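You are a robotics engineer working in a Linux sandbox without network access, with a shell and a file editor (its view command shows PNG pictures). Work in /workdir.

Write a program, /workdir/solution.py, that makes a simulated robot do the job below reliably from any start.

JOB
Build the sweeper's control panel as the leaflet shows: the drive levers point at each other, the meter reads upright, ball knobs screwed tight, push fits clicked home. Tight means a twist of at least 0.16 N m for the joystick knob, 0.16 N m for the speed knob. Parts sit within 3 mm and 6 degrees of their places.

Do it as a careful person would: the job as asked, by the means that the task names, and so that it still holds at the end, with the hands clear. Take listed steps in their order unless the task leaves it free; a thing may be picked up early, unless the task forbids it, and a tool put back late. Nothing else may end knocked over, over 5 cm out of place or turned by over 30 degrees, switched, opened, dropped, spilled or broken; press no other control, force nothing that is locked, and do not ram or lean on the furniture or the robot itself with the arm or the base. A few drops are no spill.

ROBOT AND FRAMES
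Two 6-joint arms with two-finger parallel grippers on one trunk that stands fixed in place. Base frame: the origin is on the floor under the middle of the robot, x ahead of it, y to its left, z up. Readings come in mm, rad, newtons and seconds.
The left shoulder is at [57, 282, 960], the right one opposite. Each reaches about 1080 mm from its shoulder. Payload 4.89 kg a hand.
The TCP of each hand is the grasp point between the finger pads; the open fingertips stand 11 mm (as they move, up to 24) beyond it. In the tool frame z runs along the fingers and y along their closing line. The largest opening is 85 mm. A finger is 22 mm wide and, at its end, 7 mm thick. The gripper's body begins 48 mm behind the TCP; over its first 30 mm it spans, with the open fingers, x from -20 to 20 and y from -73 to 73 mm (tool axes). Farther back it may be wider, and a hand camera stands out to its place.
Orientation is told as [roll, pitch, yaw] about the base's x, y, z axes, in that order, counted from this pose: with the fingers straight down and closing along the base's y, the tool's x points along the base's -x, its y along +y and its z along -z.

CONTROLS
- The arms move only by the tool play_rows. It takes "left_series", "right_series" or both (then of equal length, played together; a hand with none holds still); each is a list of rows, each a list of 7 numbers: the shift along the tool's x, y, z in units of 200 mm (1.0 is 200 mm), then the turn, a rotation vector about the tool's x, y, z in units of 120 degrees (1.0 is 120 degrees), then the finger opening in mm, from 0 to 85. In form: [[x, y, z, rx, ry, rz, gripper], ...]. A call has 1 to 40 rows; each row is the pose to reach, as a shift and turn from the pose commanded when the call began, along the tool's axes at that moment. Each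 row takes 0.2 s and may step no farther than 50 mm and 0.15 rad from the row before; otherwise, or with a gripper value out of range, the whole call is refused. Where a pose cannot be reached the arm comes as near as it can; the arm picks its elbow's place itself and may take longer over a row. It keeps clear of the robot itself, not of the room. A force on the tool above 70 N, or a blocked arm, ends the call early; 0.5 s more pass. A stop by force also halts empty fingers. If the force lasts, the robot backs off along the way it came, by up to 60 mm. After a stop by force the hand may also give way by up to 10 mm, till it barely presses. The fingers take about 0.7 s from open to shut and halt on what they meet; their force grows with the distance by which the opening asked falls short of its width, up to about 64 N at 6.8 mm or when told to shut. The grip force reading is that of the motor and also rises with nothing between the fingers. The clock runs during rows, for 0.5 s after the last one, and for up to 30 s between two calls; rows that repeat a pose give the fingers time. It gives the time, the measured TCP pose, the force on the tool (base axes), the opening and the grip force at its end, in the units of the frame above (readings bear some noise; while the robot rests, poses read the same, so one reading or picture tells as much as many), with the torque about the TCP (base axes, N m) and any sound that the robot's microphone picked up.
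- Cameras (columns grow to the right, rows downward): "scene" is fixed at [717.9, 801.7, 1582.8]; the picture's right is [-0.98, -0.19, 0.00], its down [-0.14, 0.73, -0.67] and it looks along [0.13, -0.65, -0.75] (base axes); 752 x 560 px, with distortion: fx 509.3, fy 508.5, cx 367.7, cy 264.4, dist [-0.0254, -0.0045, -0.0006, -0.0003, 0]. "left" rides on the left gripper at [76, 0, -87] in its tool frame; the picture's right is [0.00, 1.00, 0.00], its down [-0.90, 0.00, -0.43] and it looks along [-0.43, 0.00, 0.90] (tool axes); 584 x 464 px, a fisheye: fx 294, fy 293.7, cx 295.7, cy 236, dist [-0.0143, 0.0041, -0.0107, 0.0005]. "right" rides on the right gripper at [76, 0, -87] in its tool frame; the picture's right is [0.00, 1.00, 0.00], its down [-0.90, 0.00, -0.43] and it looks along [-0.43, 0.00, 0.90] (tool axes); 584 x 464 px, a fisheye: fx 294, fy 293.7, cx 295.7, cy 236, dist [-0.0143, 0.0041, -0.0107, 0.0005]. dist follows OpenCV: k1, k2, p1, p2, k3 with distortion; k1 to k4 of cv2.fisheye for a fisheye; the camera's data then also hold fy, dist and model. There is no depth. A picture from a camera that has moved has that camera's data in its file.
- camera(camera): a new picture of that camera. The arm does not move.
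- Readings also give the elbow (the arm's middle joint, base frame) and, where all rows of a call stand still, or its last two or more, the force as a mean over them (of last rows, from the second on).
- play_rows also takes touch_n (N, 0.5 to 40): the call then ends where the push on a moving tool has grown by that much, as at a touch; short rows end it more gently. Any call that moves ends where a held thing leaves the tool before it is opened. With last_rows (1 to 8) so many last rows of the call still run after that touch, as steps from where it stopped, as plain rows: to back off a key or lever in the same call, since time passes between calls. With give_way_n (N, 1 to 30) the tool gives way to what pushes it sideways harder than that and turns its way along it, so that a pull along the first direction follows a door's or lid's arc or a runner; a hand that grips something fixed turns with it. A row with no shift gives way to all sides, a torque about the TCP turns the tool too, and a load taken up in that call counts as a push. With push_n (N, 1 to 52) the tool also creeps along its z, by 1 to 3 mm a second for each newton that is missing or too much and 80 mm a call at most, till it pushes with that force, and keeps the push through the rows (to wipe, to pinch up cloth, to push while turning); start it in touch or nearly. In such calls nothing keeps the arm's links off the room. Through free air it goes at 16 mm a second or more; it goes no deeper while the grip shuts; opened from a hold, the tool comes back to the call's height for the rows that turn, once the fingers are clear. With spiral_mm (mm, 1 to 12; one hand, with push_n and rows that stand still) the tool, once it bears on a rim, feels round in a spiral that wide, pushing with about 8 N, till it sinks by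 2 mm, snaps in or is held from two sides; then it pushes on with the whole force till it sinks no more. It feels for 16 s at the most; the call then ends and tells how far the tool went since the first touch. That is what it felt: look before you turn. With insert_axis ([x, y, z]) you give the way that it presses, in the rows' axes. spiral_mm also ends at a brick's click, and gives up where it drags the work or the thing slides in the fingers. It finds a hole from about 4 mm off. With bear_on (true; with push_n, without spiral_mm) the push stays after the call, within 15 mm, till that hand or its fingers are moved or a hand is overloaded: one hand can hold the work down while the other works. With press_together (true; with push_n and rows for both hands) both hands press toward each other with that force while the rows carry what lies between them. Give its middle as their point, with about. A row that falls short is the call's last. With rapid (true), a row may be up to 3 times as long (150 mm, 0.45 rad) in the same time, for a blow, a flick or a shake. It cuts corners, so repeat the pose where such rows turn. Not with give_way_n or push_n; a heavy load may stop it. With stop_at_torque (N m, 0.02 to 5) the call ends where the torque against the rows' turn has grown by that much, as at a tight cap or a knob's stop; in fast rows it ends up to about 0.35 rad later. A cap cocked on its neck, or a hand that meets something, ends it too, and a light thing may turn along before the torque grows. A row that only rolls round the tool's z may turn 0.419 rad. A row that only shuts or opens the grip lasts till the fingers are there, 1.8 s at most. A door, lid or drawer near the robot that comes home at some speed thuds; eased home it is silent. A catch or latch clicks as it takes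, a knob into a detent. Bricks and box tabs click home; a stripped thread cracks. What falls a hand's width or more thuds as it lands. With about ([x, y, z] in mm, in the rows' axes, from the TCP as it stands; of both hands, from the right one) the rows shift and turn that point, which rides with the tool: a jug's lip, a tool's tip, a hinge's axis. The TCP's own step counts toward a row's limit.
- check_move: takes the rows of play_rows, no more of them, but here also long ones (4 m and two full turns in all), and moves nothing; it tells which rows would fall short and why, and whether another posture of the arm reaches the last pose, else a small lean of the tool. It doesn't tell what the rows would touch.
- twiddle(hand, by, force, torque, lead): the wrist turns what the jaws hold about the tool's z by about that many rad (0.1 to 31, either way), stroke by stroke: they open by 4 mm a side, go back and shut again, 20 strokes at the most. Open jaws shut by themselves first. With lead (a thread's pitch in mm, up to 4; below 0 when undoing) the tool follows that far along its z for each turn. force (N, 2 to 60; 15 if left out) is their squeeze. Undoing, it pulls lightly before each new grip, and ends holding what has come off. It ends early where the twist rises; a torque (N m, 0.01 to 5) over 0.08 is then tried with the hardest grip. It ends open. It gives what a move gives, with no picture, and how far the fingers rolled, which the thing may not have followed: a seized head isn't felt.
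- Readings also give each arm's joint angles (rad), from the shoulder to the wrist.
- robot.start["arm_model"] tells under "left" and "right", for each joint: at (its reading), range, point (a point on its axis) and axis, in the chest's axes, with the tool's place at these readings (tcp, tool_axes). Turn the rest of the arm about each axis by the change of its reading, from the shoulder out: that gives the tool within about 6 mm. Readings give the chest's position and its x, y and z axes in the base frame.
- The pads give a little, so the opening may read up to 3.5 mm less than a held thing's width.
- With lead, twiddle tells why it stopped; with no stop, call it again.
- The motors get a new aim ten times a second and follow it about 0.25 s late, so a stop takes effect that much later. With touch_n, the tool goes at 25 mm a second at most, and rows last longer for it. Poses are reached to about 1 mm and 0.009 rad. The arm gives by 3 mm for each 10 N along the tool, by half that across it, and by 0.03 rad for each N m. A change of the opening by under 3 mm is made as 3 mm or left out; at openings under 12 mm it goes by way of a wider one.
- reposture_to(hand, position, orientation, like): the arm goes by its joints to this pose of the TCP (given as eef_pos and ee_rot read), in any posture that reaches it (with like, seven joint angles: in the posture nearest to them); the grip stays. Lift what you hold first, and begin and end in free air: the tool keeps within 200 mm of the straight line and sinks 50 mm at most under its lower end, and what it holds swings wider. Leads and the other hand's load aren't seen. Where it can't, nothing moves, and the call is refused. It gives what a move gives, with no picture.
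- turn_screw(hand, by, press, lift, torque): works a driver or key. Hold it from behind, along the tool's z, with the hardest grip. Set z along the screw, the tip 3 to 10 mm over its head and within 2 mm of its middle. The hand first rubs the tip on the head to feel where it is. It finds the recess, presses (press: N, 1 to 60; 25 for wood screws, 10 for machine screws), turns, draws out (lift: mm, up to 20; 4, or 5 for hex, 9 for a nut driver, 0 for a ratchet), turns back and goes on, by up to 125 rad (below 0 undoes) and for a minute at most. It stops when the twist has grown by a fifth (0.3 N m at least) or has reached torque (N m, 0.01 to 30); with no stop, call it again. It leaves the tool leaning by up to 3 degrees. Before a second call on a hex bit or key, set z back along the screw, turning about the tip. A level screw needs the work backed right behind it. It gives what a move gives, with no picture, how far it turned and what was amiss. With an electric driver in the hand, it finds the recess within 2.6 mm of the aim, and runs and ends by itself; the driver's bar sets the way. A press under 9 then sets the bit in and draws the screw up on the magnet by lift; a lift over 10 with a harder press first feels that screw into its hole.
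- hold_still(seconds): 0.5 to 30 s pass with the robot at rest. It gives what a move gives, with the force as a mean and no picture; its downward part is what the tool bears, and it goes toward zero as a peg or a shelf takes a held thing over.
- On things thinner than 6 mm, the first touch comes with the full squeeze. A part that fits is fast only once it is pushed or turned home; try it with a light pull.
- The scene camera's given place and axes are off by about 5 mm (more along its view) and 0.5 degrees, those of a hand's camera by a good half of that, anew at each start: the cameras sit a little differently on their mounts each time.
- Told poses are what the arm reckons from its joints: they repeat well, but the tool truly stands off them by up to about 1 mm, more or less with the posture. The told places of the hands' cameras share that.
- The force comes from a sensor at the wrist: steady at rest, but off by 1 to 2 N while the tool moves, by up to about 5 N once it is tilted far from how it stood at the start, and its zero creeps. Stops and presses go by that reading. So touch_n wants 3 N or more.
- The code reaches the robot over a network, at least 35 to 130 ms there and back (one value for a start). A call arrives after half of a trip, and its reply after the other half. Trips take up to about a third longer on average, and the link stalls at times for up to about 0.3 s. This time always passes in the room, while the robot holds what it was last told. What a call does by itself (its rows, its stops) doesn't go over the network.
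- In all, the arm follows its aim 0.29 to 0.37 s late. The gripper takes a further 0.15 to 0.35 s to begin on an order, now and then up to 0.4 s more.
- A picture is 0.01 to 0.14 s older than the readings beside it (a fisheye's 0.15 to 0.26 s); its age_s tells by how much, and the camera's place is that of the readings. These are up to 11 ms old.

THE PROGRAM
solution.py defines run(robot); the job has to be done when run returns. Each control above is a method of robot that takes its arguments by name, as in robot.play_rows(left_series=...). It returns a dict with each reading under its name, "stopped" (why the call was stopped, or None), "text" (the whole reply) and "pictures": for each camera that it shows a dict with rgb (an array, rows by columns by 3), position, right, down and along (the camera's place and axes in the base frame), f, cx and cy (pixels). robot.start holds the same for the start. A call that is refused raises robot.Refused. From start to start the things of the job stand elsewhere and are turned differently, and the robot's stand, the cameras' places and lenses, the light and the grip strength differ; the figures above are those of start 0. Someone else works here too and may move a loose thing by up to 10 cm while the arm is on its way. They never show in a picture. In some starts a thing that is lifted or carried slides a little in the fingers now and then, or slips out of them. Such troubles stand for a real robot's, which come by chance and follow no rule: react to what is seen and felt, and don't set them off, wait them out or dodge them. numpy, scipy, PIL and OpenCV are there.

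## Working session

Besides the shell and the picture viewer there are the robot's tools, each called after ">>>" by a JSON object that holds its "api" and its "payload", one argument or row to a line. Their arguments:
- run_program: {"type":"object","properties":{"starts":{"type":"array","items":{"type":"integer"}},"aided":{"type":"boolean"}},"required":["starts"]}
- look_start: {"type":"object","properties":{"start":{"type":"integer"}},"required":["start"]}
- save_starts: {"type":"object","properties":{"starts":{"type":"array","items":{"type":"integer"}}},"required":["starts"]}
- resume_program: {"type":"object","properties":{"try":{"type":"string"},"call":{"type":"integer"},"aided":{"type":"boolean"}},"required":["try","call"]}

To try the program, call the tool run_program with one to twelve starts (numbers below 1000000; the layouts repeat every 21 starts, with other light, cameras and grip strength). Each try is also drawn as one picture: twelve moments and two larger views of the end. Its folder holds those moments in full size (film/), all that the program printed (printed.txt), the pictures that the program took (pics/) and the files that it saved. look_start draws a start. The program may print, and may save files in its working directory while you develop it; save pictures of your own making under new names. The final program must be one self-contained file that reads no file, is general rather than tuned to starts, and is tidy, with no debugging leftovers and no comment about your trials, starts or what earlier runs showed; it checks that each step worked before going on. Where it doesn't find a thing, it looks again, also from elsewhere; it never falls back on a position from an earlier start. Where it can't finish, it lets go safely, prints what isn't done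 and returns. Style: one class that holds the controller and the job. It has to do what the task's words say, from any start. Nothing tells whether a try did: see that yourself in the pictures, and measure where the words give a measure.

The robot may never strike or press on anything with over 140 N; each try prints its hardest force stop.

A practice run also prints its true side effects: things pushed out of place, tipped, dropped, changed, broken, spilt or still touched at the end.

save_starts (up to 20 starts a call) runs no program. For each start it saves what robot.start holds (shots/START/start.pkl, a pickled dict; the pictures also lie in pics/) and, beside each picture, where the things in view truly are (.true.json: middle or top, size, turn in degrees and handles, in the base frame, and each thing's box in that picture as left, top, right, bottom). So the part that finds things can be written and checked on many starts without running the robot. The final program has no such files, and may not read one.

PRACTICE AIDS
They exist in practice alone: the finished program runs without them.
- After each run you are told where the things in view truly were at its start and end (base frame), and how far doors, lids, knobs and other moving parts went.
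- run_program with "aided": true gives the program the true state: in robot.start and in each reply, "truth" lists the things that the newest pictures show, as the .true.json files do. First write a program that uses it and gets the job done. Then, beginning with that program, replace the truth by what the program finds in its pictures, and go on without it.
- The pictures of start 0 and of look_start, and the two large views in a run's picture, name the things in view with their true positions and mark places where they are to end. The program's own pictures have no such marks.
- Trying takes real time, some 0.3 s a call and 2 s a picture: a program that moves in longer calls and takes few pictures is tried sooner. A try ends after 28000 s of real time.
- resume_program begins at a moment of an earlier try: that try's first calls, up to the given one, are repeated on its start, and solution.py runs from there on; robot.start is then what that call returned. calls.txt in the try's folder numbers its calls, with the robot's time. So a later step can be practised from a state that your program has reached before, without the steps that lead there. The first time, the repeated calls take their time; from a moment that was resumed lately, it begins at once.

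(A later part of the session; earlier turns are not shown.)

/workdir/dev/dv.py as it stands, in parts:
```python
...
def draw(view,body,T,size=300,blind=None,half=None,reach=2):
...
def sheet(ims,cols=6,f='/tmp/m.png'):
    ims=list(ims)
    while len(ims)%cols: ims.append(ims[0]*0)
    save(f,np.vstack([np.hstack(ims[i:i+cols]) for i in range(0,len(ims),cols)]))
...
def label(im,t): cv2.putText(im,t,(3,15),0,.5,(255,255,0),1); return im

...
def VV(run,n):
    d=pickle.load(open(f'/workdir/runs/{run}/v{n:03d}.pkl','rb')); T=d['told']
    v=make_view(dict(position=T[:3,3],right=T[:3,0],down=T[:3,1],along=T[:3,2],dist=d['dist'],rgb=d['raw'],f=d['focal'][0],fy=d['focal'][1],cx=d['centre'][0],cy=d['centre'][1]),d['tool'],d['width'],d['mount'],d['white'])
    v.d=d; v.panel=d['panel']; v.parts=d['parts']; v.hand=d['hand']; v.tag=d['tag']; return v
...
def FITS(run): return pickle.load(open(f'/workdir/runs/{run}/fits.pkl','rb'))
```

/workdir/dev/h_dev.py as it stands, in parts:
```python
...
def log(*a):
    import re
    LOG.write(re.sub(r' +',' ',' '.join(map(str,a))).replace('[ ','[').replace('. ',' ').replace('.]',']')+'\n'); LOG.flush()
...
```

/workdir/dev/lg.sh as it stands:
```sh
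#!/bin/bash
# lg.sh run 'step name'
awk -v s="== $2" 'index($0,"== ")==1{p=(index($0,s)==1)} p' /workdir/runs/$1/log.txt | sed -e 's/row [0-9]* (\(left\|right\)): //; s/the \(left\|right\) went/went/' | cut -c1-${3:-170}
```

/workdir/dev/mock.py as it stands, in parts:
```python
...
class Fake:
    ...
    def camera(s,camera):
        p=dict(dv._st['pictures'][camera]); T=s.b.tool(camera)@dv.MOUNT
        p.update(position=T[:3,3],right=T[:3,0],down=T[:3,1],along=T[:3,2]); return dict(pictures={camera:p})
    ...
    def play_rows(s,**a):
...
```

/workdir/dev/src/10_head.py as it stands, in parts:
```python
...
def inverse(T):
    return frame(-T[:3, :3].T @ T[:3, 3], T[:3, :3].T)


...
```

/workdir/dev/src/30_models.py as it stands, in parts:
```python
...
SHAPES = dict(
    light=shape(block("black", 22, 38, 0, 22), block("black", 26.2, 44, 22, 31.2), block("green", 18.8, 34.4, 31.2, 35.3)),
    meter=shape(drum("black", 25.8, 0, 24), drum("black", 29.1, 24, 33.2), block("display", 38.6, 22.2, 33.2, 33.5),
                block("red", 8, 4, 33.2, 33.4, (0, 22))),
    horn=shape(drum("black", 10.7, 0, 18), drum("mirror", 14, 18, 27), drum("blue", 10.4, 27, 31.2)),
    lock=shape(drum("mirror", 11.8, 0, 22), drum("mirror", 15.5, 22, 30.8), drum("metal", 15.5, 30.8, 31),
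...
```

>>> {"api": "run_program", "payload": {
  "starts": [50,51,52,53,54,55,56,57]
}}

```text
start 50: the program ran to its end; ended at 1168 s after 407 calls; force stops 0; side effects: none; picture: runs/017_start50/film.png
truly, at the start (base frame, mm): control panel middle [848.0, 13.0, 819.0], turned -87.0 degrees; drive lever middle [904.0, 469.0, 835.0], turned -76.0 degrees; lever seal middle [764.0, 499.0, 755.0], turned -118.0 degrees; drive lever middle [963.0, 484.0, 835.0], turned -76.0 degrees; lever seal middle [794.0, 415.0, 755.0], turned -91.0 degrees; joystick boot middle [800.0, -543.0, 769.0], turned -80.0 degrees; grab bar middle [1095.0, -213.0, 822.0], turned -90.0 degrees; grab bar middle [1025.0, -212.0, 822.0], turned -90.0 degrees; hand rest middle [1023.0, 488.0, 812.0], turned -76.0 degrees; battery meter middle [668.0, 486.0, 767.0], turned -90.0 degrees; light switch middle [716.0, 383.0, 768.0], turned -124.0 degrees; horn button middle [658.0, -341.0, 766.0], turned -101.0 degrees; key switch middle [643.0, -393.0, 766.0], turned -89.0 degrees; ignition key middle [720.0, -531.0, 775.0], turned -90.0 degrees; power outlet middle [780.0, -326.0, 765.0], turned -121.0 degrees; outlet cover middle [779.0, -418.0, 760.0], turned -82.0 degrees
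truly, at the end (base frame, mm): control panel middle [848.0, 12.0, 819.0], turned -87.0 degrees; drive lever middle [850.0, -28.0, 842.0], turned 93.0 degrees; lever seal middle [854.0, -87.0, 795.0], turned -87.0 degrees; drive lever middle [842.0, 123.0, 842.0], turned -87.0 degrees; lever seal middle [839.0, 183.0, 795.0], turned -86.0 degrees; joystick boot middle [850.0, -188.0, 809.0], turned -70.0 degrees; grab bar middle [761.0, 43.0, 828.0], turned -87.0 degrees; grab bar middle [931.0, 52.0, 828.0], turned -87.0 degrees; hand rest middle [774.0, -192.0, 819.0], turned -87.0 degrees; battery meter middle [910.0, 256.0, 783.0], turned -87.0 degrees; light switch middle [830.0, 257.0, 786.0], turned -87.0 degrees; horn button middle [808.0, -25.0, 789.0], turned -67.0 degrees; key switch middle [804.0, 45.0, 784.0], turned -86.0 degrees; ignition key middle [804.0, 46.0, 805.0], turned -86.0 degrees; power outlet middle [800.0, 115.0, 784.0], turned -88.0 degrees; outlet cover middle [800.0, 115.0, 800.0], turned -49.0 degrees
light:!p35 meter:!p32 horn:!p28 lock:!p15 outlet:p28T!DROPp35 key:sp!p0 cover:sp!p14 boot: seal:THUDDROP<it slipped out of the fingers> seal: speed: joystick: brake:!p32 broom:!p36 lever:p12 lever:p17 rest:!p23 bar:!p22 bar:!p22

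start 51: the program ran to its end; ended at 1145 s after 405 calls; force stops 0; side effects: none; picture: runs/017_start51/film.png
truly, at the start (base frame, mm): control panel middle [824.0, -15.0, 819.0], turned -87.0 degrees; drive lever middle [895.0, 500.0, 835.0], turned -97.0 degrees; lever seal middle [776.0, 488.0, 755.0], turned -109.0 degrees; drive lever middle [954.0, 493.0, 835.0], turned -97.0 degrees; lever seal middle [701.0, 379.0, 755.0], turned -73.0 degrees; joystick boot middle [815.0, -535.0, 769.0], turned -107.0 degrees; grab bar middle [1086.0, -203.0, 822.0], turned -86.0 degrees; grab bar middle [1016.0, -207.0, 822.0], turned -86.0 degrees; hand rest middle [1013.0, 476.0, 812.0], turned -97.0 degrees; battery meter middle [673.0, 481.0, 767.0], turned -115.0 degrees; light switch middle [780.0, 320.0, 768.0], turned -122.0 degrees; horn button middle [665.0, -358.0, 766.0], turned -120.0 degrees; key switch middle [646.0, -418.0, 766.0], turned -115.0 degrees; ignition key middle [720.0, -512.0, 775.0], turned -81.0 degrees; power outlet middle [778.0, -359.0, 765.0], turned -89.0 degrees; outlet cover middle [894.0, -473.0, 760.0], turned -75.0 degrees
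truly, at the end (base frame, mm): control panel middle [824.0, -15.0, 819.0], turned -87.0 degrees; drive lever middle [826.0, -55.0, 842.0], turned 93.0 degrees; lever seal middle [830.0, -114.0, 795.0], turned -87.0 degrees; drive lever middle [818.0, 96.0, 842.0], turned -87.0 degrees; lever seal middle [814.0, 155.0, 795.0], turned 93.0 degrees; joystick boot middle [825.0, -215.0, 809.0], turned -86.0 degrees; grab bar middle [737.0, 15.0, 828.0], turned -87.0 degrees; grab bar middle [907.0, 25.0, 828.0], turned -87.0 degrees; hand rest middle [994.0, 438.0, 846.0], turned -96.0 degrees; battery meter middle [885.0, 229.0, 783.0], turned -87.0 degrees; light switch middle [805.0, 229.0, 786.0], turned -87.0 degrees; horn button middle [784.0, -52.0, 789.0], turned -102.0 degrees; key switch middle [780.0, 18.0, 784.0], turned -87.0 degrees; ignition key middle [780.0, 18.0, 806.0], turned -87.0 degrees; power outlet middle [776.0, 88.0, 784.0], turned -56.0 degrees; outlet cover middle [776.0, 88.0, 800.0], turned -38.0 degrees
light:!p30 meter:!p27 horn:!p30 lock:!p15 outlet:!p25 key:!p0 cover:sp!p20 boot: seal:THUDDROP<it slipped out of the fingers>sp seal: speed: joystick: brake:sp!p0 broom:!p21 lever:p22 lever:p16 rest:THUDDROP<it slipped out of the fingers><it is not to be found> bar:!p28 bar:p13T!p29

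start 52: the program ran to its end; ended at 1308 s after 465 calls; force stops 0; side effects: none; picture: runs/017_start52/film.png
truly, at the start (base frame, mm): control panel middle [850.0, 28.0, 819.0], turned -89.0 degrees; drive lever middle [890.0, 446.0, 835.0], turned -82.0 degrees; lever seal middle [794.0, 513.0, 755.0], turned -96.0 degrees; drive lever middle [949.0, 455.0, 835.0], turned -82.0 degrees; lever seal middle [695.0, 400.0, 755.0], turned -101.0 degrees; joystick boot middle [804.0, -517.0, 769.0], turned -66.0 degrees; grab bar middle [1122.0, -229.0, 822.0], turned -89.0 degrees; grab bar middle [1052.0, -231.0, 822.0], turned -89.0 degrees; hand rest middle [1010.0, 453.0, 812.0], turned -82.0 degrees; battery meter middle [670.0, 472.0, 767.0], turned -90.0 degrees; light switch middle [673.0, 303.0, 768.0], turned -69.0 degrees; horn button middle [677.0, -372.0, 766.0], turned -72.0 degrees; key switch middle [695.0, -459.0, 766.0], turned -99.0 degrees; ignition key middle [662.0, -528.0, 775.0], turned -76.0 degrees; power outlet middle [845.0, -346.0, 765.0], turned -122.0 degrees; outlet cover middle [653.0, -313.0, 760.0], turned -83.0 degrees
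truly, at the end (base frame, mm): control panel middle [850.0, 28.0, 819.0], turned -88.0 degrees; drive lever middle [852.0, -13.0, 842.0], turned 92.0 degrees; lever seal middle [853.0, -71.0, 795.0], turned -88.0 degrees; drive lever middle [848.0, 139.0, 842.0], turned -88.0 degrees; lever seal middle [846.0, 198.0, 795.0], turned -88.0 degrees; joystick boot middle [846.0, -173.0, 809.0], turned -34.0 degrees; grab bar middle [764.0, 61.0, 828.0], turned -88.0 degrees; grab bar middle [934.0, 65.0, 828.0], turned -88.0 degrees; hand rest middle [771.0, -174.0, 819.0], turned -89.0 degrees; battery meter middle [919.0, 270.0, 783.0], turned -88.0 degrees; light switch middle [839.0, 273.0, 786.0], turned -88.0 degrees; horn button middle [809.0, -8.0, 789.0], turned -40.0 degrees; key switch middle [807.0, 62.0, 784.0], turned -89.0 degrees; ignition key middle [807.0, 62.0, 805.0], turned -89.0 degrees; power outlet middle [806.0, 132.0, 784.0], turned -91.0 degrees; outlet cover middle [806.0, 132.0, 800.0], turned -52.0 degrees
light:!p35 meter:!p26 horn:spspspspspsp<it does not go in>!p28 lock:!p14 outlet:p34T!p42 key:!p0 cover:!p0 boot: seal:<it is not where it was>sp seal: speed: joystick: brake:sp!p24 broom:!p25 lever:p13 lever:p14 rest:!p17 bar:!p14 bar:p11T!p21

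start 53: the program ran to its end; ended at 1120 s after 395 calls; force stops 0; side effects: none; picture: runs/017_start53/film.png
truly, at the start (base frame, mm): control panel middle [794.0, -24.0, 819.0], turned -79.0 degrees; drive lever middle [890.0, 456.0, 835.0], turned -84.0 degrees; lever seal middle [789.0, 501.0, 755.0], turned -87.0 degrees; drive lever middle [950.0, 462.0, 835.0], turned -84.0 degrees; lever seal middle [787.0, 427.0, 755.0], turned -104.0 degrees; joystick boot middle [782.0, -504.0, 769.0], turned -83.0 degrees; grab bar middle [1118.0, -201.0, 822.0], turned -96.0 degrees; grab bar middle [1048.0, -194.0, 822.0], turned -96.0 degrees; hand rest middle [1011.0, 458.0, 812.0], turned -84.0 degrees; battery meter middle [696.0, 463.0, 767.0], turned -94.0 degrees; light switch middle [750.0, 332.0, 768.0], turned -55.0 degrees; horn button middle [718.0, -363.0, 766.0], turned -107.0 degrees; key switch middle [706.0, -459.0, 766.0], turned -107.0 degrees; ignition key middle [696.0, -543.0, 775.0], turned -112.0 degrees; power outlet middle [782.0, -370.0, 765.0], turned -106.0 degrees; outlet cover middle [659.0, -366.0, 760.0], turned -72.0 degrees
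truly, at the end (base frame, mm): control panel middle [794.0, -24.0, 819.0], turned -79.0 degrees; drive lever middle [802.0, -64.0, 842.0], turned 101.0 degrees; lever seal middle [814.0, -122.0, 795.0], turned -79.0 degrees; drive lever middle [772.0, 84.0, 842.0], turned -79.0 degrees; lever seal middle [761.0, 143.0, 795.0], turned -78.0 degrees; joystick boot middle [823.0, -222.0, 809.0], turned -58.0 degrees; grab bar middle [704.0, -6.0, 828.0], turned -79.0 degrees; grab bar middle [871.0, 27.0, 828.0], turned -79.0 degrees; hand rest middle [1011.0, 458.0, 812.0], turned -84.0 degrees; battery meter middle [821.0, 226.0, 783.0], turned -79.0 degrees; light switch middle [741.0, 215.0, 786.0], turned -79.0 degrees; horn button middle [760.0, -67.0, 789.0], turned -96.0 degrees; key switch middle [746.0, 2.0, 784.0], turned -78.0 degrees; ignition key middle [746.0, 2.0, 805.0], turned -80.0 degrees; power outlet middle [732.0, 71.0, 784.0], turned -81.0 degrees; outlet cover middle [732.0, 71.0, 800.0], turned -31.0 degrees
light:!p24 meter:!p35 horn:!p25 lock:!p0 outlet:!p22 key:!p0 cover:!p21 boot: seal:sp seal: speed: joystick: brake:sp!p28 broom:!p27 lever:spp20 lever:spspp19 rest:DROP<it slipped out of the fingers><it is not to be found> bar:!p17 bar:!p13

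start 54: the program ran to its end; ended at 1122 s after 386 calls; force stops 0; side effects: none; picture: runs/017_start54/film.png
truly, at the start (base frame, mm): control panel middle [826.0, 5.0, 819.0], turned -94.0 degrees; drive lever middle [897.0, 478.0, 835.0], turned -86.0 degrees; lever seal middle [816.0, 529.0, 755.0], turned -70.0 degrees; drive lever middle [957.0, 482.0, 835.0], turned -86.0 degrees; lever seal middle [791.0, 385.0, 755.0], turned -95.0 degrees; joystick boot middle [817.0, -565.0, 769.0], turned -88.0 degrees; grab bar middle [1106.0, -205.0, 822.0], turned -84.0 degrees; grab bar middle [1036.0, -212.0, 822.0], turned -84.0 degrees; hand rest middle [1018.0, 476.0, 812.0], turned -86.0 degrees; battery meter middle [676.0, 459.0, 767.0], turned -58.0 degrees; light switch middle [719.0, 368.0, 768.0], turned -99.0 degrees; horn button middle [646.0, -328.0, 766.0], turned -95.0 degrees; key switch middle [710.0, -426.0, 766.0], turned -106.0 degrees; ignition key middle [717.0, -534.0, 775.0], turned -73.0 degrees; power outlet middle [757.0, -327.0, 765.0], turned -103.0 degrees; outlet cover middle [795.0, -439.0, 760.0], turned -76.0 degrees
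truly, at the end (base frame, mm): control panel middle [826.0, 5.0, 819.0], turned -94.0 degrees; drive lever middle [823.0, -36.0, 842.0], turned 86.0 degrees; lever seal middle [819.0, -95.0, 795.0], turned -94.0 degrees; drive lever middle [834.0, 115.0, 842.0], turned -94.0 degrees; lever seal middle [838.0, 174.0, 795.0], turned -94.0 degrees; joystick boot middle [802.0, -194.0, 809.0], turned -66.0 degrees; grab bar middle [744.0, 46.0, 828.0], turned -94.0 degrees; grab bar middle [914.0, 33.0, 828.0], turned -94.0 degrees; hand rest middle [727.0, -189.0, 819.0], turned -94.0 degrees; battery meter middle [919.0, 239.0, 783.0], turned -94.0 degrees; light switch middle [839.0, 249.0, 786.0], turned -94.0 degrees; horn button middle [782.0, -27.0, 789.0], turned -69.0 degrees; key switch middle [787.0, 43.0, 784.0], turned -94.0 degrees; ignition key middle [787.0, 42.0, 805.0], turned -94.0 degrees; power outlet middle [792.0, 112.0, 784.0], turned -78.0 degrees; outlet cover middle [792.0, 112.0, 800.0], turned -35.0 degrees
light:!p35 meter:!p32 horn:!p22 lock:!p15 outlet:!p26 key:sp!p0 cover:!p27 boot: seal: seal: speed: joystick: brake:!p39 broom:!p22 lever:p14 lever:p16 rest:!p20 bar:!p17 bar:!p15

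start 55: the program ran to its end; ended at 1319 s after 458 calls; force stops 0; side effects: none; picture: runs/017_start55/film.png
truly, at the start (base frame, mm): control panel middle [796.0, 18.0, 819.0], turned -92.0 degrees; drive lever middle [876.0, 463.0, 835.0], turned -95.0 degrees; lever seal middle [768.0, 467.0, 755.0], turned -77.0 degrees; drive lever middle [936.0, 457.0, 835.0], turned -95.0 degrees; lever seal middle [771.0, 352.0, 755.0], turned -106.0 degrees; joystick boot middle [800.0, -509.0, 769.0], turned -86.0 degrees; grab bar middle [1110.0, -240.0, 822.0], turned -92.0 degrees; grab bar middle [1040.0, -238.0, 822.0], turned -92.0 degrees; hand rest middle [994.0, 442.0, 812.0], turned -95.0 degrees; battery meter middle [672.0, 514.0, 767.0], turned -108.0 degrees; light switch middle [664.0, 372.0, 768.0], turned -91.0 degrees; horn button middle [719.0, -371.0, 766.0], turned -80.0 degrees; key switch middle [635.0, -348.0, 766.0], turned -84.0 degrees; ignition key middle [667.0, -448.0, 775.0], turned -103.0 degrees; power outlet middle [775.0, -317.0, 765.0], turned -123.0 degrees; outlet cover middle [846.0, -446.0, 760.0], turned -106.0 degrees
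truly, at the end (base frame, mm): control panel middle [796.0, 18.0, 819.0], turned -92.0 degrees; drive lever middle [828.0, -21.0, 808.0], turned 125.0 degrees; lever seal middle [800.0, 188.0, 795.0], turned -92.0 degrees; drive lever middle [799.0, 129.0, 842.0], turned -92.0 degrees; lever seal middle [792.0, -81.0, 795.0], turned -92.0 degrees; joystick boot middle [780.0, -181.0, 809.0], turned -59.0 degrees; grab bar middle [712.0, 56.0, 828.0], turned -92.0 degrees; grab bar middle [882.0, 51.0, 828.0], turned -92.0 degrees; hand rest middle [705.0, -179.0, 819.0], turned -92.0 degrees; battery meter middle [877.0, 256.0, 783.0], turned -91.0 degrees; light switch middle [798.0, 263.0, 786.0], turned -92.0 degrees; horn button middle [753.0, -16.0, 789.0], turned -52.0 degrees; key switch middle [755.0, 54.0, 784.0], turned -92.0 degrees; ignition key middle [755.0, 54.0, 805.0], turned -92.0 degrees; power outlet middle [757.0, 124.0, 784.0], turned -95.0 degrees; outlet cover middle [757.0, 124.0, 800.0], turned -62.0 degrees
light:!p36 meter:!p27 horn:!p22 lock:!p16 outlet:p28T!DROPp37 key:!p0 cover:!p20 boot:THUDDROP<it slipped out of the fingers> seal: seal: speed: joystick: brake:sp!p34 broom:!p23 lever:spspspspspsp<it does not go in>p16 lever:p15 rest:!p19 bar:!p21 bar:!p16

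start 56: the program ran to its end; ended at 1133 s after 395 calls; force stops 0; side effects: none; picture: runs/017_start56/film.png
truly, at the start (base frame, mm): control panel middle [813.0, -4.0, 819.0], turned -90.0 degrees; drive lever middle [910.0, 429.0, 835.0], turned -97.0 degrees; lever seal middle [811.0, 528.0, 755.0], turned -71.0 degrees; drive lever middle [969.0, 421.0, 835.0], turned -97.0 degrees; lever seal middle [767.0, 427.0, 755.0], turned -112.0 degrees; joystick boot middle [820.0, -520.0, 769.0], turned -105.0 degrees; grab bar middle [1112.0, -213.0, 822.0], turned -98.0 degrees; grab bar middle [1043.0, -204.0, 822.0], turned -98.0 degrees; hand rest middle [1027.0, 404.0, 812.0], turned -97.0 degrees; battery meter middle [713.0, 529.0, 767.0], turned -91.0 degrees; light switch middle [647.0, 364.0, 768.0], turned -98.0 degrees; horn button middle [728.0, -380.0, 766.0], turned -108.0 degrees; key switch middle [642.0, -427.0, 766.0], turned -101.0 degrees; ignition key middle [704.0, -479.0, 775.0], turned -87.0 degrees; power outlet middle [640.0, -360.0, 765.0], turned -85.0 degrees; outlet cover middle [763.0, -438.0, 760.0], turned -89.0 degrees
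truly, at the end (base frame, mm): control panel middle [812.0, -4.0, 819.0], turned -90.0 degrees; drive lever middle [812.0, -45.0, 842.0], turned 90.0 degrees; lever seal middle [813.0, -104.0, 795.0], turned -90.0 degrees; drive lever middle [813.0, 106.0, 842.0], turned -90.0 degrees; lever seal middle [811.0, 165.0, 795.0], turned -90.0 degrees; joystick boot middle [803.0, -204.0, 809.0], turned -90.0 degrees; grab bar middle [727.0, 30.0, 828.0], turned -90.0 degrees; grab bar middle [897.0, 31.0, 828.0], turned -90.0 degrees; hand rest middle [1027.0, 404.0, 812.0], turned -97.0 degrees; battery meter middle [887.0, 236.0, 783.0], turned -90.0 degrees; light switch middle [807.0, 241.0, 786.0], turned -90.0 degrees; horn button middle [771.0, -40.0, 789.0], turned -78.0 degrees; key switch middle [770.0, 30.0, 784.0], turned -90.0 degrees; ignition key middle [770.0, 31.0, 806.0], turned -90.0 degrees; power outlet middle [770.0, 100.0, 784.0], turned -59.0 degrees; outlet cover middle [770.0, 100.0, 800.0], turned -47.0 degrees
light:!p36 meter:!p33 horn:!p38 lock:!p16 outlet:!p36 key:!p0 cover:!p28 boot: seal:<it is not where it was> seal: speed: joystick: brake:!p20 broom:!p20 lever:p14 lever:p16 rest:DROP<it slipped out of the fingers><it is not to be found> bar:!p18 bar:!p14

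start 57: the program ran to its end; ended at 1095 s after 388 calls; force stops 0; side effects: none; picture: runs/017_start57/film.png
truly, at the start (base frame, mm): control panel middle [852.0, 15.0, 819.0], turned -90.0 degrees; drive lever middle [900.0, 497.0, 835.0], turned -110.0 degrees; lever seal middle [669.0, 360.0, 755.0], turned -108.0 degrees; drive lever middle [956.0, 476.0, 835.0], turned -110.0 degrees; lever seal middle [781.0, 368.0, 755.0], turned -69.0 degrees; joystick boot middle [785.0, -511.0, 769.0], turned -64.0 degrees; grab bar middle [1122.0, -187.0, 822.0], turned -81.0 degrees; grab bar middle [1053.0, -198.0, 822.0], turned -81.0 degrees; hand rest middle [1009.0, 446.0, 812.0], turned -110.0 degrees; battery meter middle [693.0, 524.0, 767.0], turned -87.0 degrees; light switch middle [657.0, 424.0, 768.0], turned -86.0 degrees; horn button middle [645.0, -253.0, 766.0], turned -118.0 degrees; key switch middle [749.0, -303.0, 766.0], turned -91.0 degrees; ignition key middle [647.0, -534.0, 775.0], turned -103.0 degrees; power outlet middle [744.0, -374.0, 765.0], turned -87.0 degrees; outlet cover middle [656.0, -328.0, 760.0], turned -74.0 degrees
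truly, at the end (base frame, mm): control panel middle [852.0, 14.0, 819.0], turned -90.0 degrees; drive lever middle [852.0, -26.0, 842.0], turned 90.0 degrees; lever seal middle [853.0, 184.0, 795.0], turned -90.0 degrees; drive lever middle [853.0, 125.0, 842.0], turned -90.0 degrees; lever seal middle [851.0, -85.0, 795.0], turned -90.0 degrees; joystick boot middle [841.0, -186.0, 809.0], turned -32.0 degrees; grab bar middle [767.0, 50.0, 828.0], turned -90.0 degrees; grab bar middle [937.0, 49.0, 828.0], turned -90.0 degrees; hand rest middle [766.0, -185.0, 819.0], turned -90.0 degrees; battery meter middle [928.0, 254.0, 783.0], turned -91.0 degrees; light switch middle [848.0, 259.0, 786.0], turned -90.0 degrees; horn button middle [810.0, -20.0, 789.0], turned -104.0 degrees; key switch middle [810.0, 50.0, 784.0], turned -89.0 degrees; ignition key middle [810.0, 49.0, 805.0], turned -91.0 degrees; power outlet middle [811.0, 120.0, 784.0], turned -58.0 degrees; outlet cover middle [811.0, 120.0, 800.0], turned -45.0 degrees
light:!p34 meter:!p26 horn:!p20 lock:!p14 outlet:p25T!p29 key:!p0 cover:!p0 boot: seal: seal: speed: joystick: brake:!p24 broom:!p19 lever:p13 lever:p17 rest:!p18 bar:!p14 bar:!p16
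```

```bash
cd /workdir/dev; for r in 51 53 56; do ./lg.sh 017_start$r 'hand rest' 200; done; ./lg.sh 017_start55 'right drive' 150;  ./lg.sh 017_start52 'horn' 150
```

```text
== hand rest 335 996
 measure v69 d=[1.3 0.4 0 -0.1 0.1 0.1] n179 s 0.84 a 0.92 
 [343 1016s] play [973.2 458 1069.5] F [0.1 0.1 0.3] w 9.1 g 0.1 heard: thud | the held thing left the tool
 TROUBLE it slipped out of the fingers
 TROUBLE it is not to be found
== hand rest 330 986
 measure v65 d=[1.2 -0.1 0 -0.3 -0.1 0.1] n170 s 0.82 a 0.91 
 [338 1000s] play touch=20 [1007.7 458.2 908.2] F [0.5 -0.9 -0.2] w 8.7 g 0.1 the held thing left the tool
 TROUBLE it slipped out of the fingers
 TROUBLE it is not to be found
== hand rest 333 1002
 measure v69 d=[0.3 0.3 0 0.2 0.7 0.3] n175 s 0.87 a 0.95 
 [339 1014s] play touch=20 [1024.4 403 909.2] F [0.4 0.2 -0.4] w 8.0 g 0.0 the held thing left the tool
 TROUBLE it slipped out of the fingers
 TROUBLE it is not to be found
== right drive lever 311 938
 measure v62 d=[0.2 0.2 0 0.3 -0 0.1] n216 s 0.92 a 0.99 
 inhand v63 d=[-10.1 -0.8 -11.1 0.2 4.3 0.3] n210 s 0.64 w 21.1 tilt 0 SLID[0.44, 0.35, 0.64, 0.56]
 [323 972s] play touch=5 [0.4 0.8 42.8 0.1 0 -0.2] F [-0.7 0 -2.2] w 21.1 g 48.7 touch
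 [324 974s] play touch=9 [0.8 1.1 40.1 0.1 0.2 -0.2] F [-1 0.3 0.3] w 21.1 g 48.4 touch
 [325 975s] play touch=9 [1 1.1 40.1 -0 0 -0.2] F [-0.7 0.3 0.4] w 21.1 g 48.4 touch
 [326 983s] play push_=10 spira=4 [1.3 -1.1 23.1 0.7 -0.4 -0.5] F [-0.2 -1.1 -0.6] w 21.1 g 48.4 went: [3.8, -0.4, -17.2] | sank
 [327 984s] play touch=9 [1.4 -1.3 23.1 0.5 -0.5 -0.4] F [-0.6 -0.4 0.6] w 21.1 g 48.7 touch
 [328 991s] play push_=10 spira=6 [0.8 -1.4 15.2 1.2 -1.3 -0.4] F [-0.7 -0.4 -0.1] w 21.1 g 48.8 went: [1.1, -2.4, -7.9] | sank
 [329 992s] play touch=9 [0.5 -1.2 11.7 1 -1.5 -0.4] F [-1.2 -1 -4.6] w 21.1 g 48.6 touch
 [330 994s] play touch=9 [0.1 -1.3 11.9 1 -1.2 -0.4] F [-0.7 0.1 -2 ] w 21.1 g 49.0 touch
 inhand v64 d=[-11.3 -0.3 -1.7 0.1 4.2 0.7] n216 s 0.66 w 21.1 tilt 5[0.66, 0.76, 0.77, 0.71]
 [335 1002s] play touch=5 [0 0.1 41.7 -0.4 0.2 -0.2] F [-1 0.2 -1.8] w 21.1 g 48.9 touch
 [336 1003s] play touch=9 [-0.3 -0.5 41.3 -0.5 0.2 -0.2] F [-1 0.1 0.2] w 21.1 g 49.0 touch
 [337 1020s] play push_=10 spira=4 [-0.3 -0.9 40.4 -0.6 -0.4 -2.9] F [0.7 1.8 3.4] w 21.1 g 49.2 left hand out of reach, approached as far as the arm 
 [338 1021s] play touch=9 [-0.3 -0.7 40.4 -0.7 -0.2 -2.4] F [-0.6 0.4 1.2] w 21.1 g 48.4 touch
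 [339 1038s] play push_=10 spira=6 [-2.4 -3.2 20.7 -1 0.2 -1.1] F [-0.2 -0.3 -2.4] w 21.1 g 48.2 left hand out of reach, approached as far as the arm 
 [340 1039s] play touch=9 [-2.4 -3.2 20.6 -1.1 0.2 -1.1] F [-0.7 -0.1 0.6] w 21.1 g 48.5 touch
 [341 1041s] play touch=20 [0.3 -0.3 44.1 -0.4 0.4 -0.2] F [-0.9 0.1 -2.3] w 21.1 g 48.4 left hand out of reach, approached as far as the arm can: row
 [342 1043s] play [1.4 3.6 49.6 -0.1 0.1 -0.1] F [-0.6 -0.2 -1.9] w 21.1 g 48.8 left hand out of reach, approached as far as the arm can: row 4 (row 4
 inhand v65 d=[-4.3 0.1 -1.6 0 2.5 1.4] n213 s 0.70 w 21.1 tilt 9[0.7, 0.67, 0.65, 0.73]
 [344 1045s] play [-1.8 2.6 47.2 -0.4 2 1.2] F [-0.8 0.2 -2 ] w 21.1 g 48.9 left hand out of reach, approached as far as the arm can: row 1 (row 1: jo
 [345 1046s] play touch=5 [-0.9 2.2 33.7 -0.4 1.2 0.8] F [-0.7 0.3 0.1] w 21.1 g 48.6 touch
 [346 1048s] play touch=9 [-0.7 2.6 33.7 -0.3 1.2 0.8] F [-1.2 0.3 0.5] w 21.1 g 48.6 touch
 [347 1065s] play push_=10 spira=4 [1.2 0.9 31.4 -0.6 0.3 -0.6] F [1.4 5.3 4.8] w 21.1 g 48.8 left hand out of reach, approached as far as the arm can
 [348 1066s] play touch=9 [0.9 1.3 31.4 -0.5 0.7 0.1] F [0.2 2.8 1.4] w 21.1 g 48.5 touch
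 [349 1083s] play push_=10 spira=6 [2.2 6.7 31.1 -0.6 1.4 -1.3] F [0.2 0.6 5.7] w 21.1 g 48.1 left hand out of reach, approached as far as the arm can
 [350 1084s] play touch=9 [2.4 6.8 31 -0.6 1.1 -1.3] F [-0.2 0.1 0.8] w 21.1 g 48.2 touch
 [351 1086s] play touch=20 [2.1 5.1 41.3 0.1 0.8 -0.8] F [-1.1 0 -2.3] w 21.1 g 47.9 left hand out of reach, approached as far as the arm can: row 4 (
 TROUBLE it does not go in
 [354 1096s] play touch=6 [607 -70.4 23.7 -2.7 0.8 176.8] F [-1.2 -0.6 -2.2] w 21.1 g 48.3 touch
 measure v66 d=[3.5 -0.1 0.2 -1.1 2.7 1.8] n208 s 0.44 a 0.87 
 inhand v67 d=[0.2 -0.1 -0 0 -0.1 -0.1] n227 s 0.34 w 21.6 tilt 0[0.34, 0.37, 0.3, 0.38]
 [369 1128s] play touch=5 [-0 0.3 3.8 0.1 0 -0 ] F [-1.1 -0.6 -2.5] w 21.6 g 51.6 touch
 push (12, 8.0) 16
 after v68 d=[0.1 1.3 -0.3 -0.1 -0 -1.1] n173 s 0.06 
== horn button 74 139
 measure v22 d=[0.3 0.1 0 0 0 0 ] n44 s 0.72 a 1.00 
 inhand v23 d=[-2.1 -7.9 7.8 -2.4 0.6 -0 ] n73 s 0.70 w 28.4 tilt 0 SLID[0.35, 0.33, 0.38, 0.7]
 [84 162s] play touch=5 [0.2 0.6 25.7 -0 -0.1 -0.3] F [-1.1 -0.3 1.1] w 28.4 g 47.4 touch
 [85 163s] play touch=9 [-0 0.5 25.7 -0 -0.1 -0.3] F [-1.5 -0.5 1.5] w 28.4 g 47.0 touch
 [86 174s] play push_=10 spira=4 [-1.5 -7.2 8.9 -0.4 0.3 -0.2] F [-0.9 0.4 1.1] w 28.4 g 47.1 went: [-7.1, -2.8, -16.7] | sank
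 [87 176s] play touch=9 [-1.5 -7.3 8.8 -0 0.6 -0.2] F [-1.3 0.5 1.6] w 28.4 g 47.3 touch
 [88 181s] play push_=10 spira=6 [-1.3 -7.8 9.1 0.9 0.7 0.5] F [0.4 1.4 1.1] w 28.4 g 47.7 went: [-0.9, -0.7, 0.3] | sank
 [89 182s] play touch=9 [-1.4 -7.6 9 0.8 0.7 0.5] F [0.1 0.6 1.8] w 28.4 g 47.3 touch
 inhand v24 d=[0 0.7 -0.1 -0.1 -0 0 ] n73 s 0.43 w 28.4 tilt 3[0.43, 0.53, 0.32, 0.66]
 [94 188s] play touch=5 [-0.2 0.1 26.1 -0.2 -0.1 -0.1] F [-0.1 -0.8 0.8] w 28.4 g 47.4 touch
 [95 189s] play touch=9 [-0.3 0.2 26.1 -0.2 -0.1 -0.1] F [-0.3 -0.8 0.5] w 28.4 g 47.0 touch
 [96 199s] play push_=10 spira=4 [-0.6 -7 9 -0.3 -0.3 -0 ] F [-0.8 0.2 1.6] w 28.4 g 47.9 went: [-6.3, -3.5, -17.1] | sank
 [97 200s] play touch=9 [-0.6 -7.1 9 -0.4 -0.3 0 ] F [-1.1 -0.4 1 ] w 28.4 g 47.4 touch
 [98 205s] play push_=10 spira=6 [-0.6 -7.3 8.6 1 -0.3 0 ] F [0.7 -0.2 0 ] w 28.4 g 47.4 went: [-0.9, -0.8, -0.1] | sank
 [99 206s] play touch=9 [-0.5 -6.9 8.5 1 -0.3 0 ] F [-0.2 -0.3 0.9] w 28.4 g 47.2 touch
 inhand v25 d=[0.1 -0.3 -0.6 -0.2 -0 0 ] n73 s 0.48 w 28.4 tilt 3[0.48, 0.58, 0.27, 0.57]
 [104 212s] play touch=5 [0.1 0.2 25.3 -0 -0.2 -0 ] F [-0.7 -0.2 0.2] w 28.4 g 47.1 touch
 [105 213s] play touch=9 [0.1 0.1 25.3 -0 -0.2 -0 ] F [-1 -0.6 0.1] w 28.4 g 47.7 touch
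 [106 225s] play push_=10 spira=4 [0.6 -6 12.7 -0.1 -0.6 1.1] F [-0.1 -0.4 1.4] w 28.4 g 47.1 went: [-4.9, -3.4, -12.6] | sank
 [107 226s] play touch=9 [0.6 -6 12.4 0.1 -0.6 1.1] F [-1.8 -1 1.4] w 28.4 g 46.9 touch
 [108 235s] play push_=10 spira=6 [0.8 -7.1 7.9 1.3 -0.4 0.5] F [-0.6 -0.6 1.3] w 28.4 g 47.5 went: [-1.6, -1.3, -4.3] | sank
 [109 236s] play touch=9 [0.8 -7 7.8 1.4 -0.5 0.5] F [-0.1 -0.4 1.6] w 28.4 g 47.0 touch
 TROUBLE it does not go in
 [112 246s] play touch=6 [244.4 -304.2 -14.8 -0.1 -0.1 -31.3] F [-0.3 0.3 0.5] w 28.4 g 47.3 touch
 measure v26 d=[0.1 0.4 0 0 0 0 ] n44 s 0.42 a 0.97 
 inhand v27 d=[0.5 2.6 0.1 0.5 -0.2 -0 ] n71 s 0.76 w 28.4 tilt 0[0.76, 0.31, 0.26, 0.38]
 [124 268s] play touch=5 [-0.1 0.1 1.6 -0 -0.3 -0.1] F [-1.5 -0.8 0.5] w 28.4 g 38.6 touch
 [125 269s] play touch=8 [-0.1 0.1 1.7 -0 -0.3 -0.1] F [-1.5 -0.7 0.5] w 28.4 g 38.6 touch
 [128 273s] play [0.3 -0.2 0.4 0.3 -0.3 -0.1] F [-10.4 -5.5 27.5] w 28.4 g 38.7 heard: snap
 push (46, 1.0) 28
 after v28 d=[0.5 0.1 -0.7 -0.1 0.1 0 ] n43 s 0.97 
```

```bash
cd /workdir/dev; cat > sv.py <<'E'
from dv import *
# sv.py run:n[:0] ... draws the fit (and the prior) of each view
ims=[]
size=int(sys.argv[1])
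for a in sys.argv[2:]:
    run,n=a.split(':')[:2]; n=int(n); v=VV(run,n)
    for what,name,m,T,T0 in FITS(run):
        if m==n:
            for X in ((T0,T) if a.count(':')==1 else (T,)): ims.append(label(draw(v,SHAPES[name],X,size),f'{run[-2:]} v{n} {what} {"prior" if X is T0 else "fit"}'))
sheet(ims,1440//size)
E
python sv.py 360 017_start52:22:0 017_start52:23 017_start52:27:0 017_start55:63 017_start55:64:0 017_start55:65:0 017_start55:66:0 017_start55:67:0 017_start53:65:0 017_start56:69:0; grep -c . ../runs/017_start53/calls.txt; sed -n '333,339p' ../runs/017_start53/calls.txt | cut -c1-200
```

```text
395
333 990.5 s play_rows
334 993.0 s play_rows
335 994.1 s play_rows
336 995.3 s play_rows
337 997.2 s play_rows
338 999.6 s play_rows
339 1001.3 s play_rows
```

View /tmp/m.png

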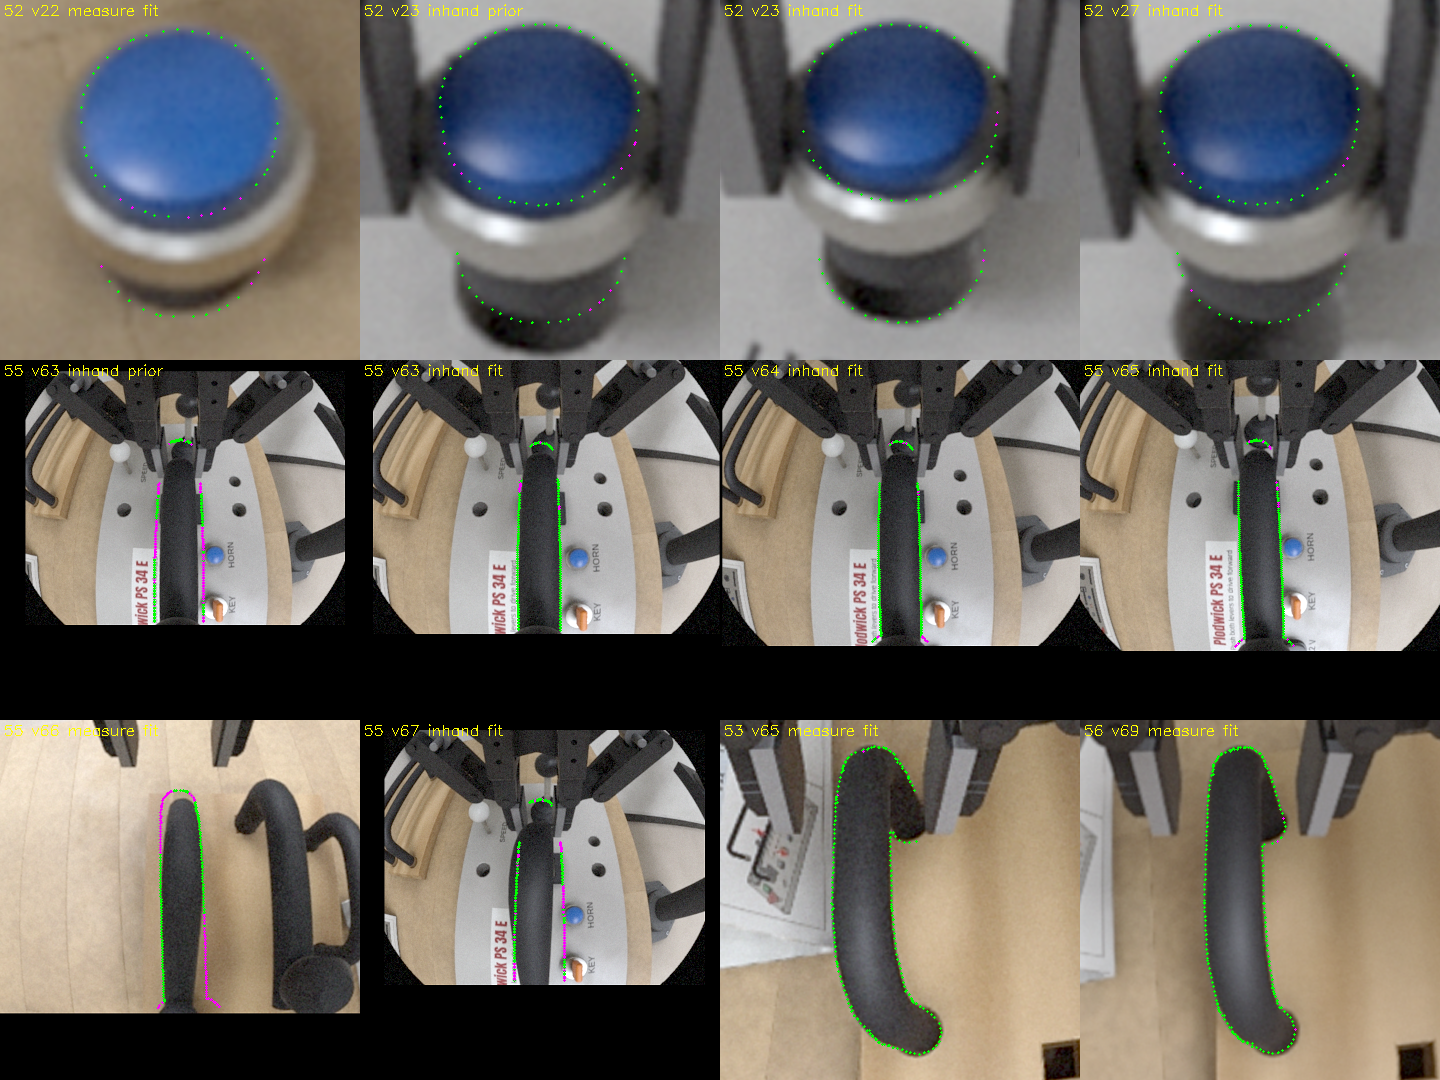

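```bash
cd /workdir/dev; cat > t25.py <<'E'
from dv import *
import re
for f in sorted(glob.glob('/workdir/runs/01[3-7]_start*/fits.pkl')):
    R=f.split('/')[-2]; L=open(f'/workdir/runs/{R}/log.txt').read()
    for what,name,n,T,T0 in FITS(R):
        if what=='measure' and name=='rest':
            v=VV(R,n); H=inverse(T)@v.tool; blk=[b for b in L.split('== ') if b.startswith('hand rest')][0]
            print(R,v.hand,T[:2,3].round(),'along',H[:3,2].round(2),'close',H[:3,1].round(2),'slip' if 'slipped' in blk else '',re.findall(r'w (\S+) g (\S+)',blk)[:1],re.findall(r'inhand v\d+ d=(\[.*?\])',blk))
E
python t25.py
```

```text
013_start37 left [1001.  449.] along [ 0.    0.18 -0.98] close [0.   0.98 0.18]  [('18.9', '42.8')] ['[-2 -1.5 0.8 -1.5 1.3 -0.3]']
013_start38 left [1005.  485.] along [ 0.02  0.18 -0.98] close [0.   0.98 0.18]  [('18.6', '43.4')] ['[-0.4 -0.9 0.7 -0.3 0.6 -0.2]']
013_start39 left [1026.  456.] along [ 0.    0.26 -0.97] close [0.01 0.97 0.26]  [('18.9', '53.0')] ['[-0.7 -1.4 0.2 -0.2 0.5 0.4]']
013_start40 left [1005.  502.] along [-0.01  0.18 -0.98] close [0.01 0.98 0.18]  [('18.8', '32.3')] ['[-1.4 -0.6 0.6 -0.4 0.6 0.1]']
013_start41 left [1011.  431.] along [ 0.01  0.26 -0.97] close [-0.    0.97  0.26]  [('18.8', '39.1')] ['[-1.7 -2.3 -1.2 -1.3 0.8 -0.1]']
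013_start42 left [998. 470.] along [ 0.    0.26 -0.96] close [0.   0.96 0.26]  [('18.8', '40.2')] ['[-1.7 -2.2 0.7 -1.4 0.8 -0.1]']
013_start43 left [997. 436.] along [-0.    0.18 -0.98] close [0.01 0.98 0.18]  [('18.7', '48.9')] ['[-1.2 -1.4 0.4 -1.4 0.6 0.1]']
013_start44 left [1048.  457.] along [-0.01  0.35 -0.93] close [0.01 0.94 0.35]  [('18.4', '32.6')] ['[-1.7 -2.3 0.4 -1.1 0.5 0.3]']
013_start45 left [1013.  491.] along [ 0.01  0.27 -0.96] close [-0.    0.96  0.27]  [('18.6', '48.7')] ['[-0.3 0.3 -0 -0.4 0.1 -0.4]']
013_start46 left [1030.  439.] along [-0.01  0.35 -0.94] close [0.01 0.94 0.35]  [('18.4', '38.3')] ['[-1.4 -2.8 0.3 -0.9 0.5 0.3]']
013_start47 left [1015.  438.] along [ 0.01  0.27 -0.96] close [-0.    0.96  0.27]  [('18.7', '43.0')] ['[-0.4 -0.4 0.4 -0.2 0.5 0 ]']
013_start48 left [1022.  449.] along [-0.    0.27 -0.96] close [0.01 0.96 0.27]  [('18.8', '38.2')] ['[-1.4 -2.9 1.2 -1.7 0.8 0.2]']
017_start50 left [1023.  486.] along [ 0.    0.26 -0.97] close [0.   0.97 0.26]  [('18.6', '39.1')] ['[-0.2 -0.8 0.2 -0.2 0.3 -0.1]']
017_start51 left [1013.  476.] along [-0.    0.25 -0.97] close [0.   0.97 0.25] slip [('9.1', '0.1')] []
017_start52 left [1009.  450.] along [-0.02  0.27 -0.96] close [0.01 0.96 0.27]  [('18.7', '40.1')] ['[-1 -0.3 0.4 -0 0.8 -0 ]']
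017_start53 left [1010.  459.] along [-0.    0.35 -0.94] close [0.   0.94 0.35] slip [('8.7', '0.1')] []
017_start54 left [1018.  475.] along [ 0.01  0.26 -0.97] close [-0.01  0.97  0.25]  [('18.7', '35.6')] ['[0.5 -0.7 0.2 -0.5 -0.2 -0.4]']
017_start55 left [996. 442.] along [ 0.01  0.18 -0.98] close [-0.    0.98  0.18]  [('18.5', '42.7')] ['[-0.2 -0.7 -0.1 -1.1 0.2 -0.3]']
017_start56 left [1026.  404.] along [ 0.01  0.26 -0.97] close [0.   0.97 0.26] slip [('8.0', '0.0')] []
017_start57 left [1010.  446.] along [ 0.    0.26 -0.96] close [0.   0.96 0.26]  [('18.9', '45.6')] ['[0.3 -0.6 0.4 -1 0.1 -0.1]']
```

```bash
cd /workdir/dev; cat > /workdir/solution.py <<'E'
import numpy as np
from scipy.spatial.transform import Rotation
def run(robot):
    s=robot.start
    def show(r): print(np.round(r['left_eef_pos'],1),r['left_ft_force'],r['left_ft_torque'],r['left_gripper_width'],r['left_grip_force'],r.get('stopped'))
    show(s)
    R=Rotation.from_euler('xyz',s['left_ee_rot']).as_matrix()@np.diag([-1.,1,-1]); up=R.T@[0,0,1.]
    for k in range(10):
        r=robot.play_rows(left_series=[[*map(float,up*5/200),0,0,0,9.0]]*2); show(r)
    robot.camera(camera='left')
E
for r in 50:'left seal' 51:'left seal' 55:'joystick boot'; do ./lg.sh 017_start${r%%:*} "${r#*:}" 130 | head -4; done
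```

```text
== left seal 190 372
 measure v40 d=[-0.5 1.1 0 0 0 0.3] n146 s 0.92 a 0.97 
 [199 391s] play [808.9 333.8 857.1] F [0.2 -0.3 0.3] w 0.0 g 34.6 heard: thud | the held thing left the tool
 TROUBLE it slipped out of the fingers
== left seal 181 345
 measure v41 d=[-0.6 0.7 0 0 0 0.2] n139 s 0.89 a 0.97 
 [189 360s] play [726.1 340.2 896.8] F [-0.1 0 0.4] w 0.0 g 30.5 heard: thud | the held thing left the tool
 TROUBLE it slipped out of the fingers
== joystick boot 171 332
 measure v37 d=[0.3 1.2 0 0 0 0 ] n95 s 0.83 a 0.99 
 [178 352s] play [796.9 -443.5 943 ] F [0 -0.5 -0.2] w 38.5 g 0.1 heard: thud | the held thing left the tool
 TROUBLE it slipped out of the fingers
```

>>> {"api": "resume_program", "payload": {
  "try": "017_start53",
  "call": 337
}}

```text
start 53: the program ran to its end; ended at 1009 s after 11 calls; force stops 0; side effects: none; picture: runs/018_start53/film.png
truly, at the start (base frame, mm): control panel middle [794.0, -24.0, 819.0], turned -79.0 degrees; drive lever middle [890.0, 456.0, 835.0], turned -84.0 degrees; lever seal middle [789.0, 501.0, 755.0], turned -87.0 degrees; drive lever middle [950.0, 462.0, 835.0], turned -84.0 degrees; lever seal middle [787.0, 427.0, 755.0], turned -104.0 degrees; joystick boot middle [782.0, -504.0, 769.0], turned -83.0 degrees; grab bar middle [1118.0, -201.0, 822.0], turned -96.0 degrees; grab bar middle [1048.0, -194.0, 822.0], turned -96.0 degrees; hand rest middle [1011.0, 458.0, 812.0], turned -84.0 degrees; battery meter middle [696.0, 463.0, 767.0], turned -94.0 degrees; light switch middle [750.0, 332.0, 768.0], turned -55.0 degrees; horn button middle [718.0, -363.0, 766.0], turned -107.0 degrees; key switch middle [706.0, -459.0, 766.0], turned -107.0 degrees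; ignition key middle [696.0, -543.0, 775.0], turned -112.0 degrees; power outlet middle [782.0, -370.0, 765.0], turned -106.0 degrees; outlet cover middle [659.0, -366.0, 760.0], turned -72.0 degrees
truly, at the end (base frame, mm): control panel middle [794.0, -24.0, 819.0], turned -79.0 degrees; drive lever middle [802.0, -64.0, 842.0], turned 101.0 degrees; lever seal middle [814.0, -122.0, 795.0], turned -79.0 degrees; drive lever middle [772.0, 84.0, 842.0], turned -79.0 degrees; lever seal middle [761.0, 143.0, 795.0], turned -78.0 degrees; joystick boot middle [823.0, -222.0, 809.0], turned -58.0 degrees; grab bar middle [1118.0, -201.0, 822.0], turned -96.0 degrees; grab bar middle [1048.0, -194.0, 822.0], turned -96.0 degrees; hand rest middle [1011.0, 458.0, 812.0], turned -84.0 degrees; battery meter middle [821.0, 226.0, 783.0], turned -79.0 degrees; light switch middle [741.0, 215.0, 786.0], turned -79.0 degrees; horn button middle [760.0, -67.0, 789.0], turned -96.0 degrees; key switch middle [746.0, 2.0, 784.0], turned -78.0 degrees; ignition key middle [746.0, 2.0, 805.0], turned -80.0 degrees; power outlet middle [732.0, 71.0, 784.0], turned -81.0 degrees; outlet cover middle [732.0, 71.0, 800.0], turned -31.0 degrees
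[1007.4  458.8  863.2] [0.6, -0.9, 0.3] [0.14, 0.05, 0.04] 18.6 54.6 None
[1007.3  458.7  867.6] [0.6, -0.1, -1.6] [-0.01, 0.05, 0.0] 18.6 55.2 None
[1007.5  458.7  873.1] [0.4, -0.3, -1.7] [0.03, 0.0, 0.01] 18.6 54.6 None
[1007.8  458.7  877.6] [0.7, -0.6, -1.5] [0.06, 0.05, 0.02] 18.6 55.2 None
[1007.8  458.8  882.9] [0.6, -0.4, -1.5] [0.02, 0.03, 0.01] 18.6 54.9 None
[1007.9  458.7  888.6] [0.2, -0.7, -1.8] [0.06, -0.03, 0.03] 18.6 54.2 None
[1008.1  458.8  893.7] [0.3, -0.4, -0.4] [0.03, -0.01, 0.01] 8.7 0.1 stopped in row 2 (left hand): the held thing left the tool; the commanded pose is now the measured one
[1008.  459.  899.] [0.6, -0.4, -0.2] [0.03, 0.02, 0.01] 8.7 0.1 None
[1007.8  458.8  904. ] [0.7, -0.5, -0.7] [0.05, 0.03, 0.02] 8.7 0.1 None
[1007.9  459.   908.9] [0.4, -0.3, -0.4] [0.01, 0.01, 0.0] 8.7 0.0 None
[1007.8  459.   913.8] [0.6, -0.4, -0.4] [0.03, 0.03, 0.02] 8.7 0.0 None
```

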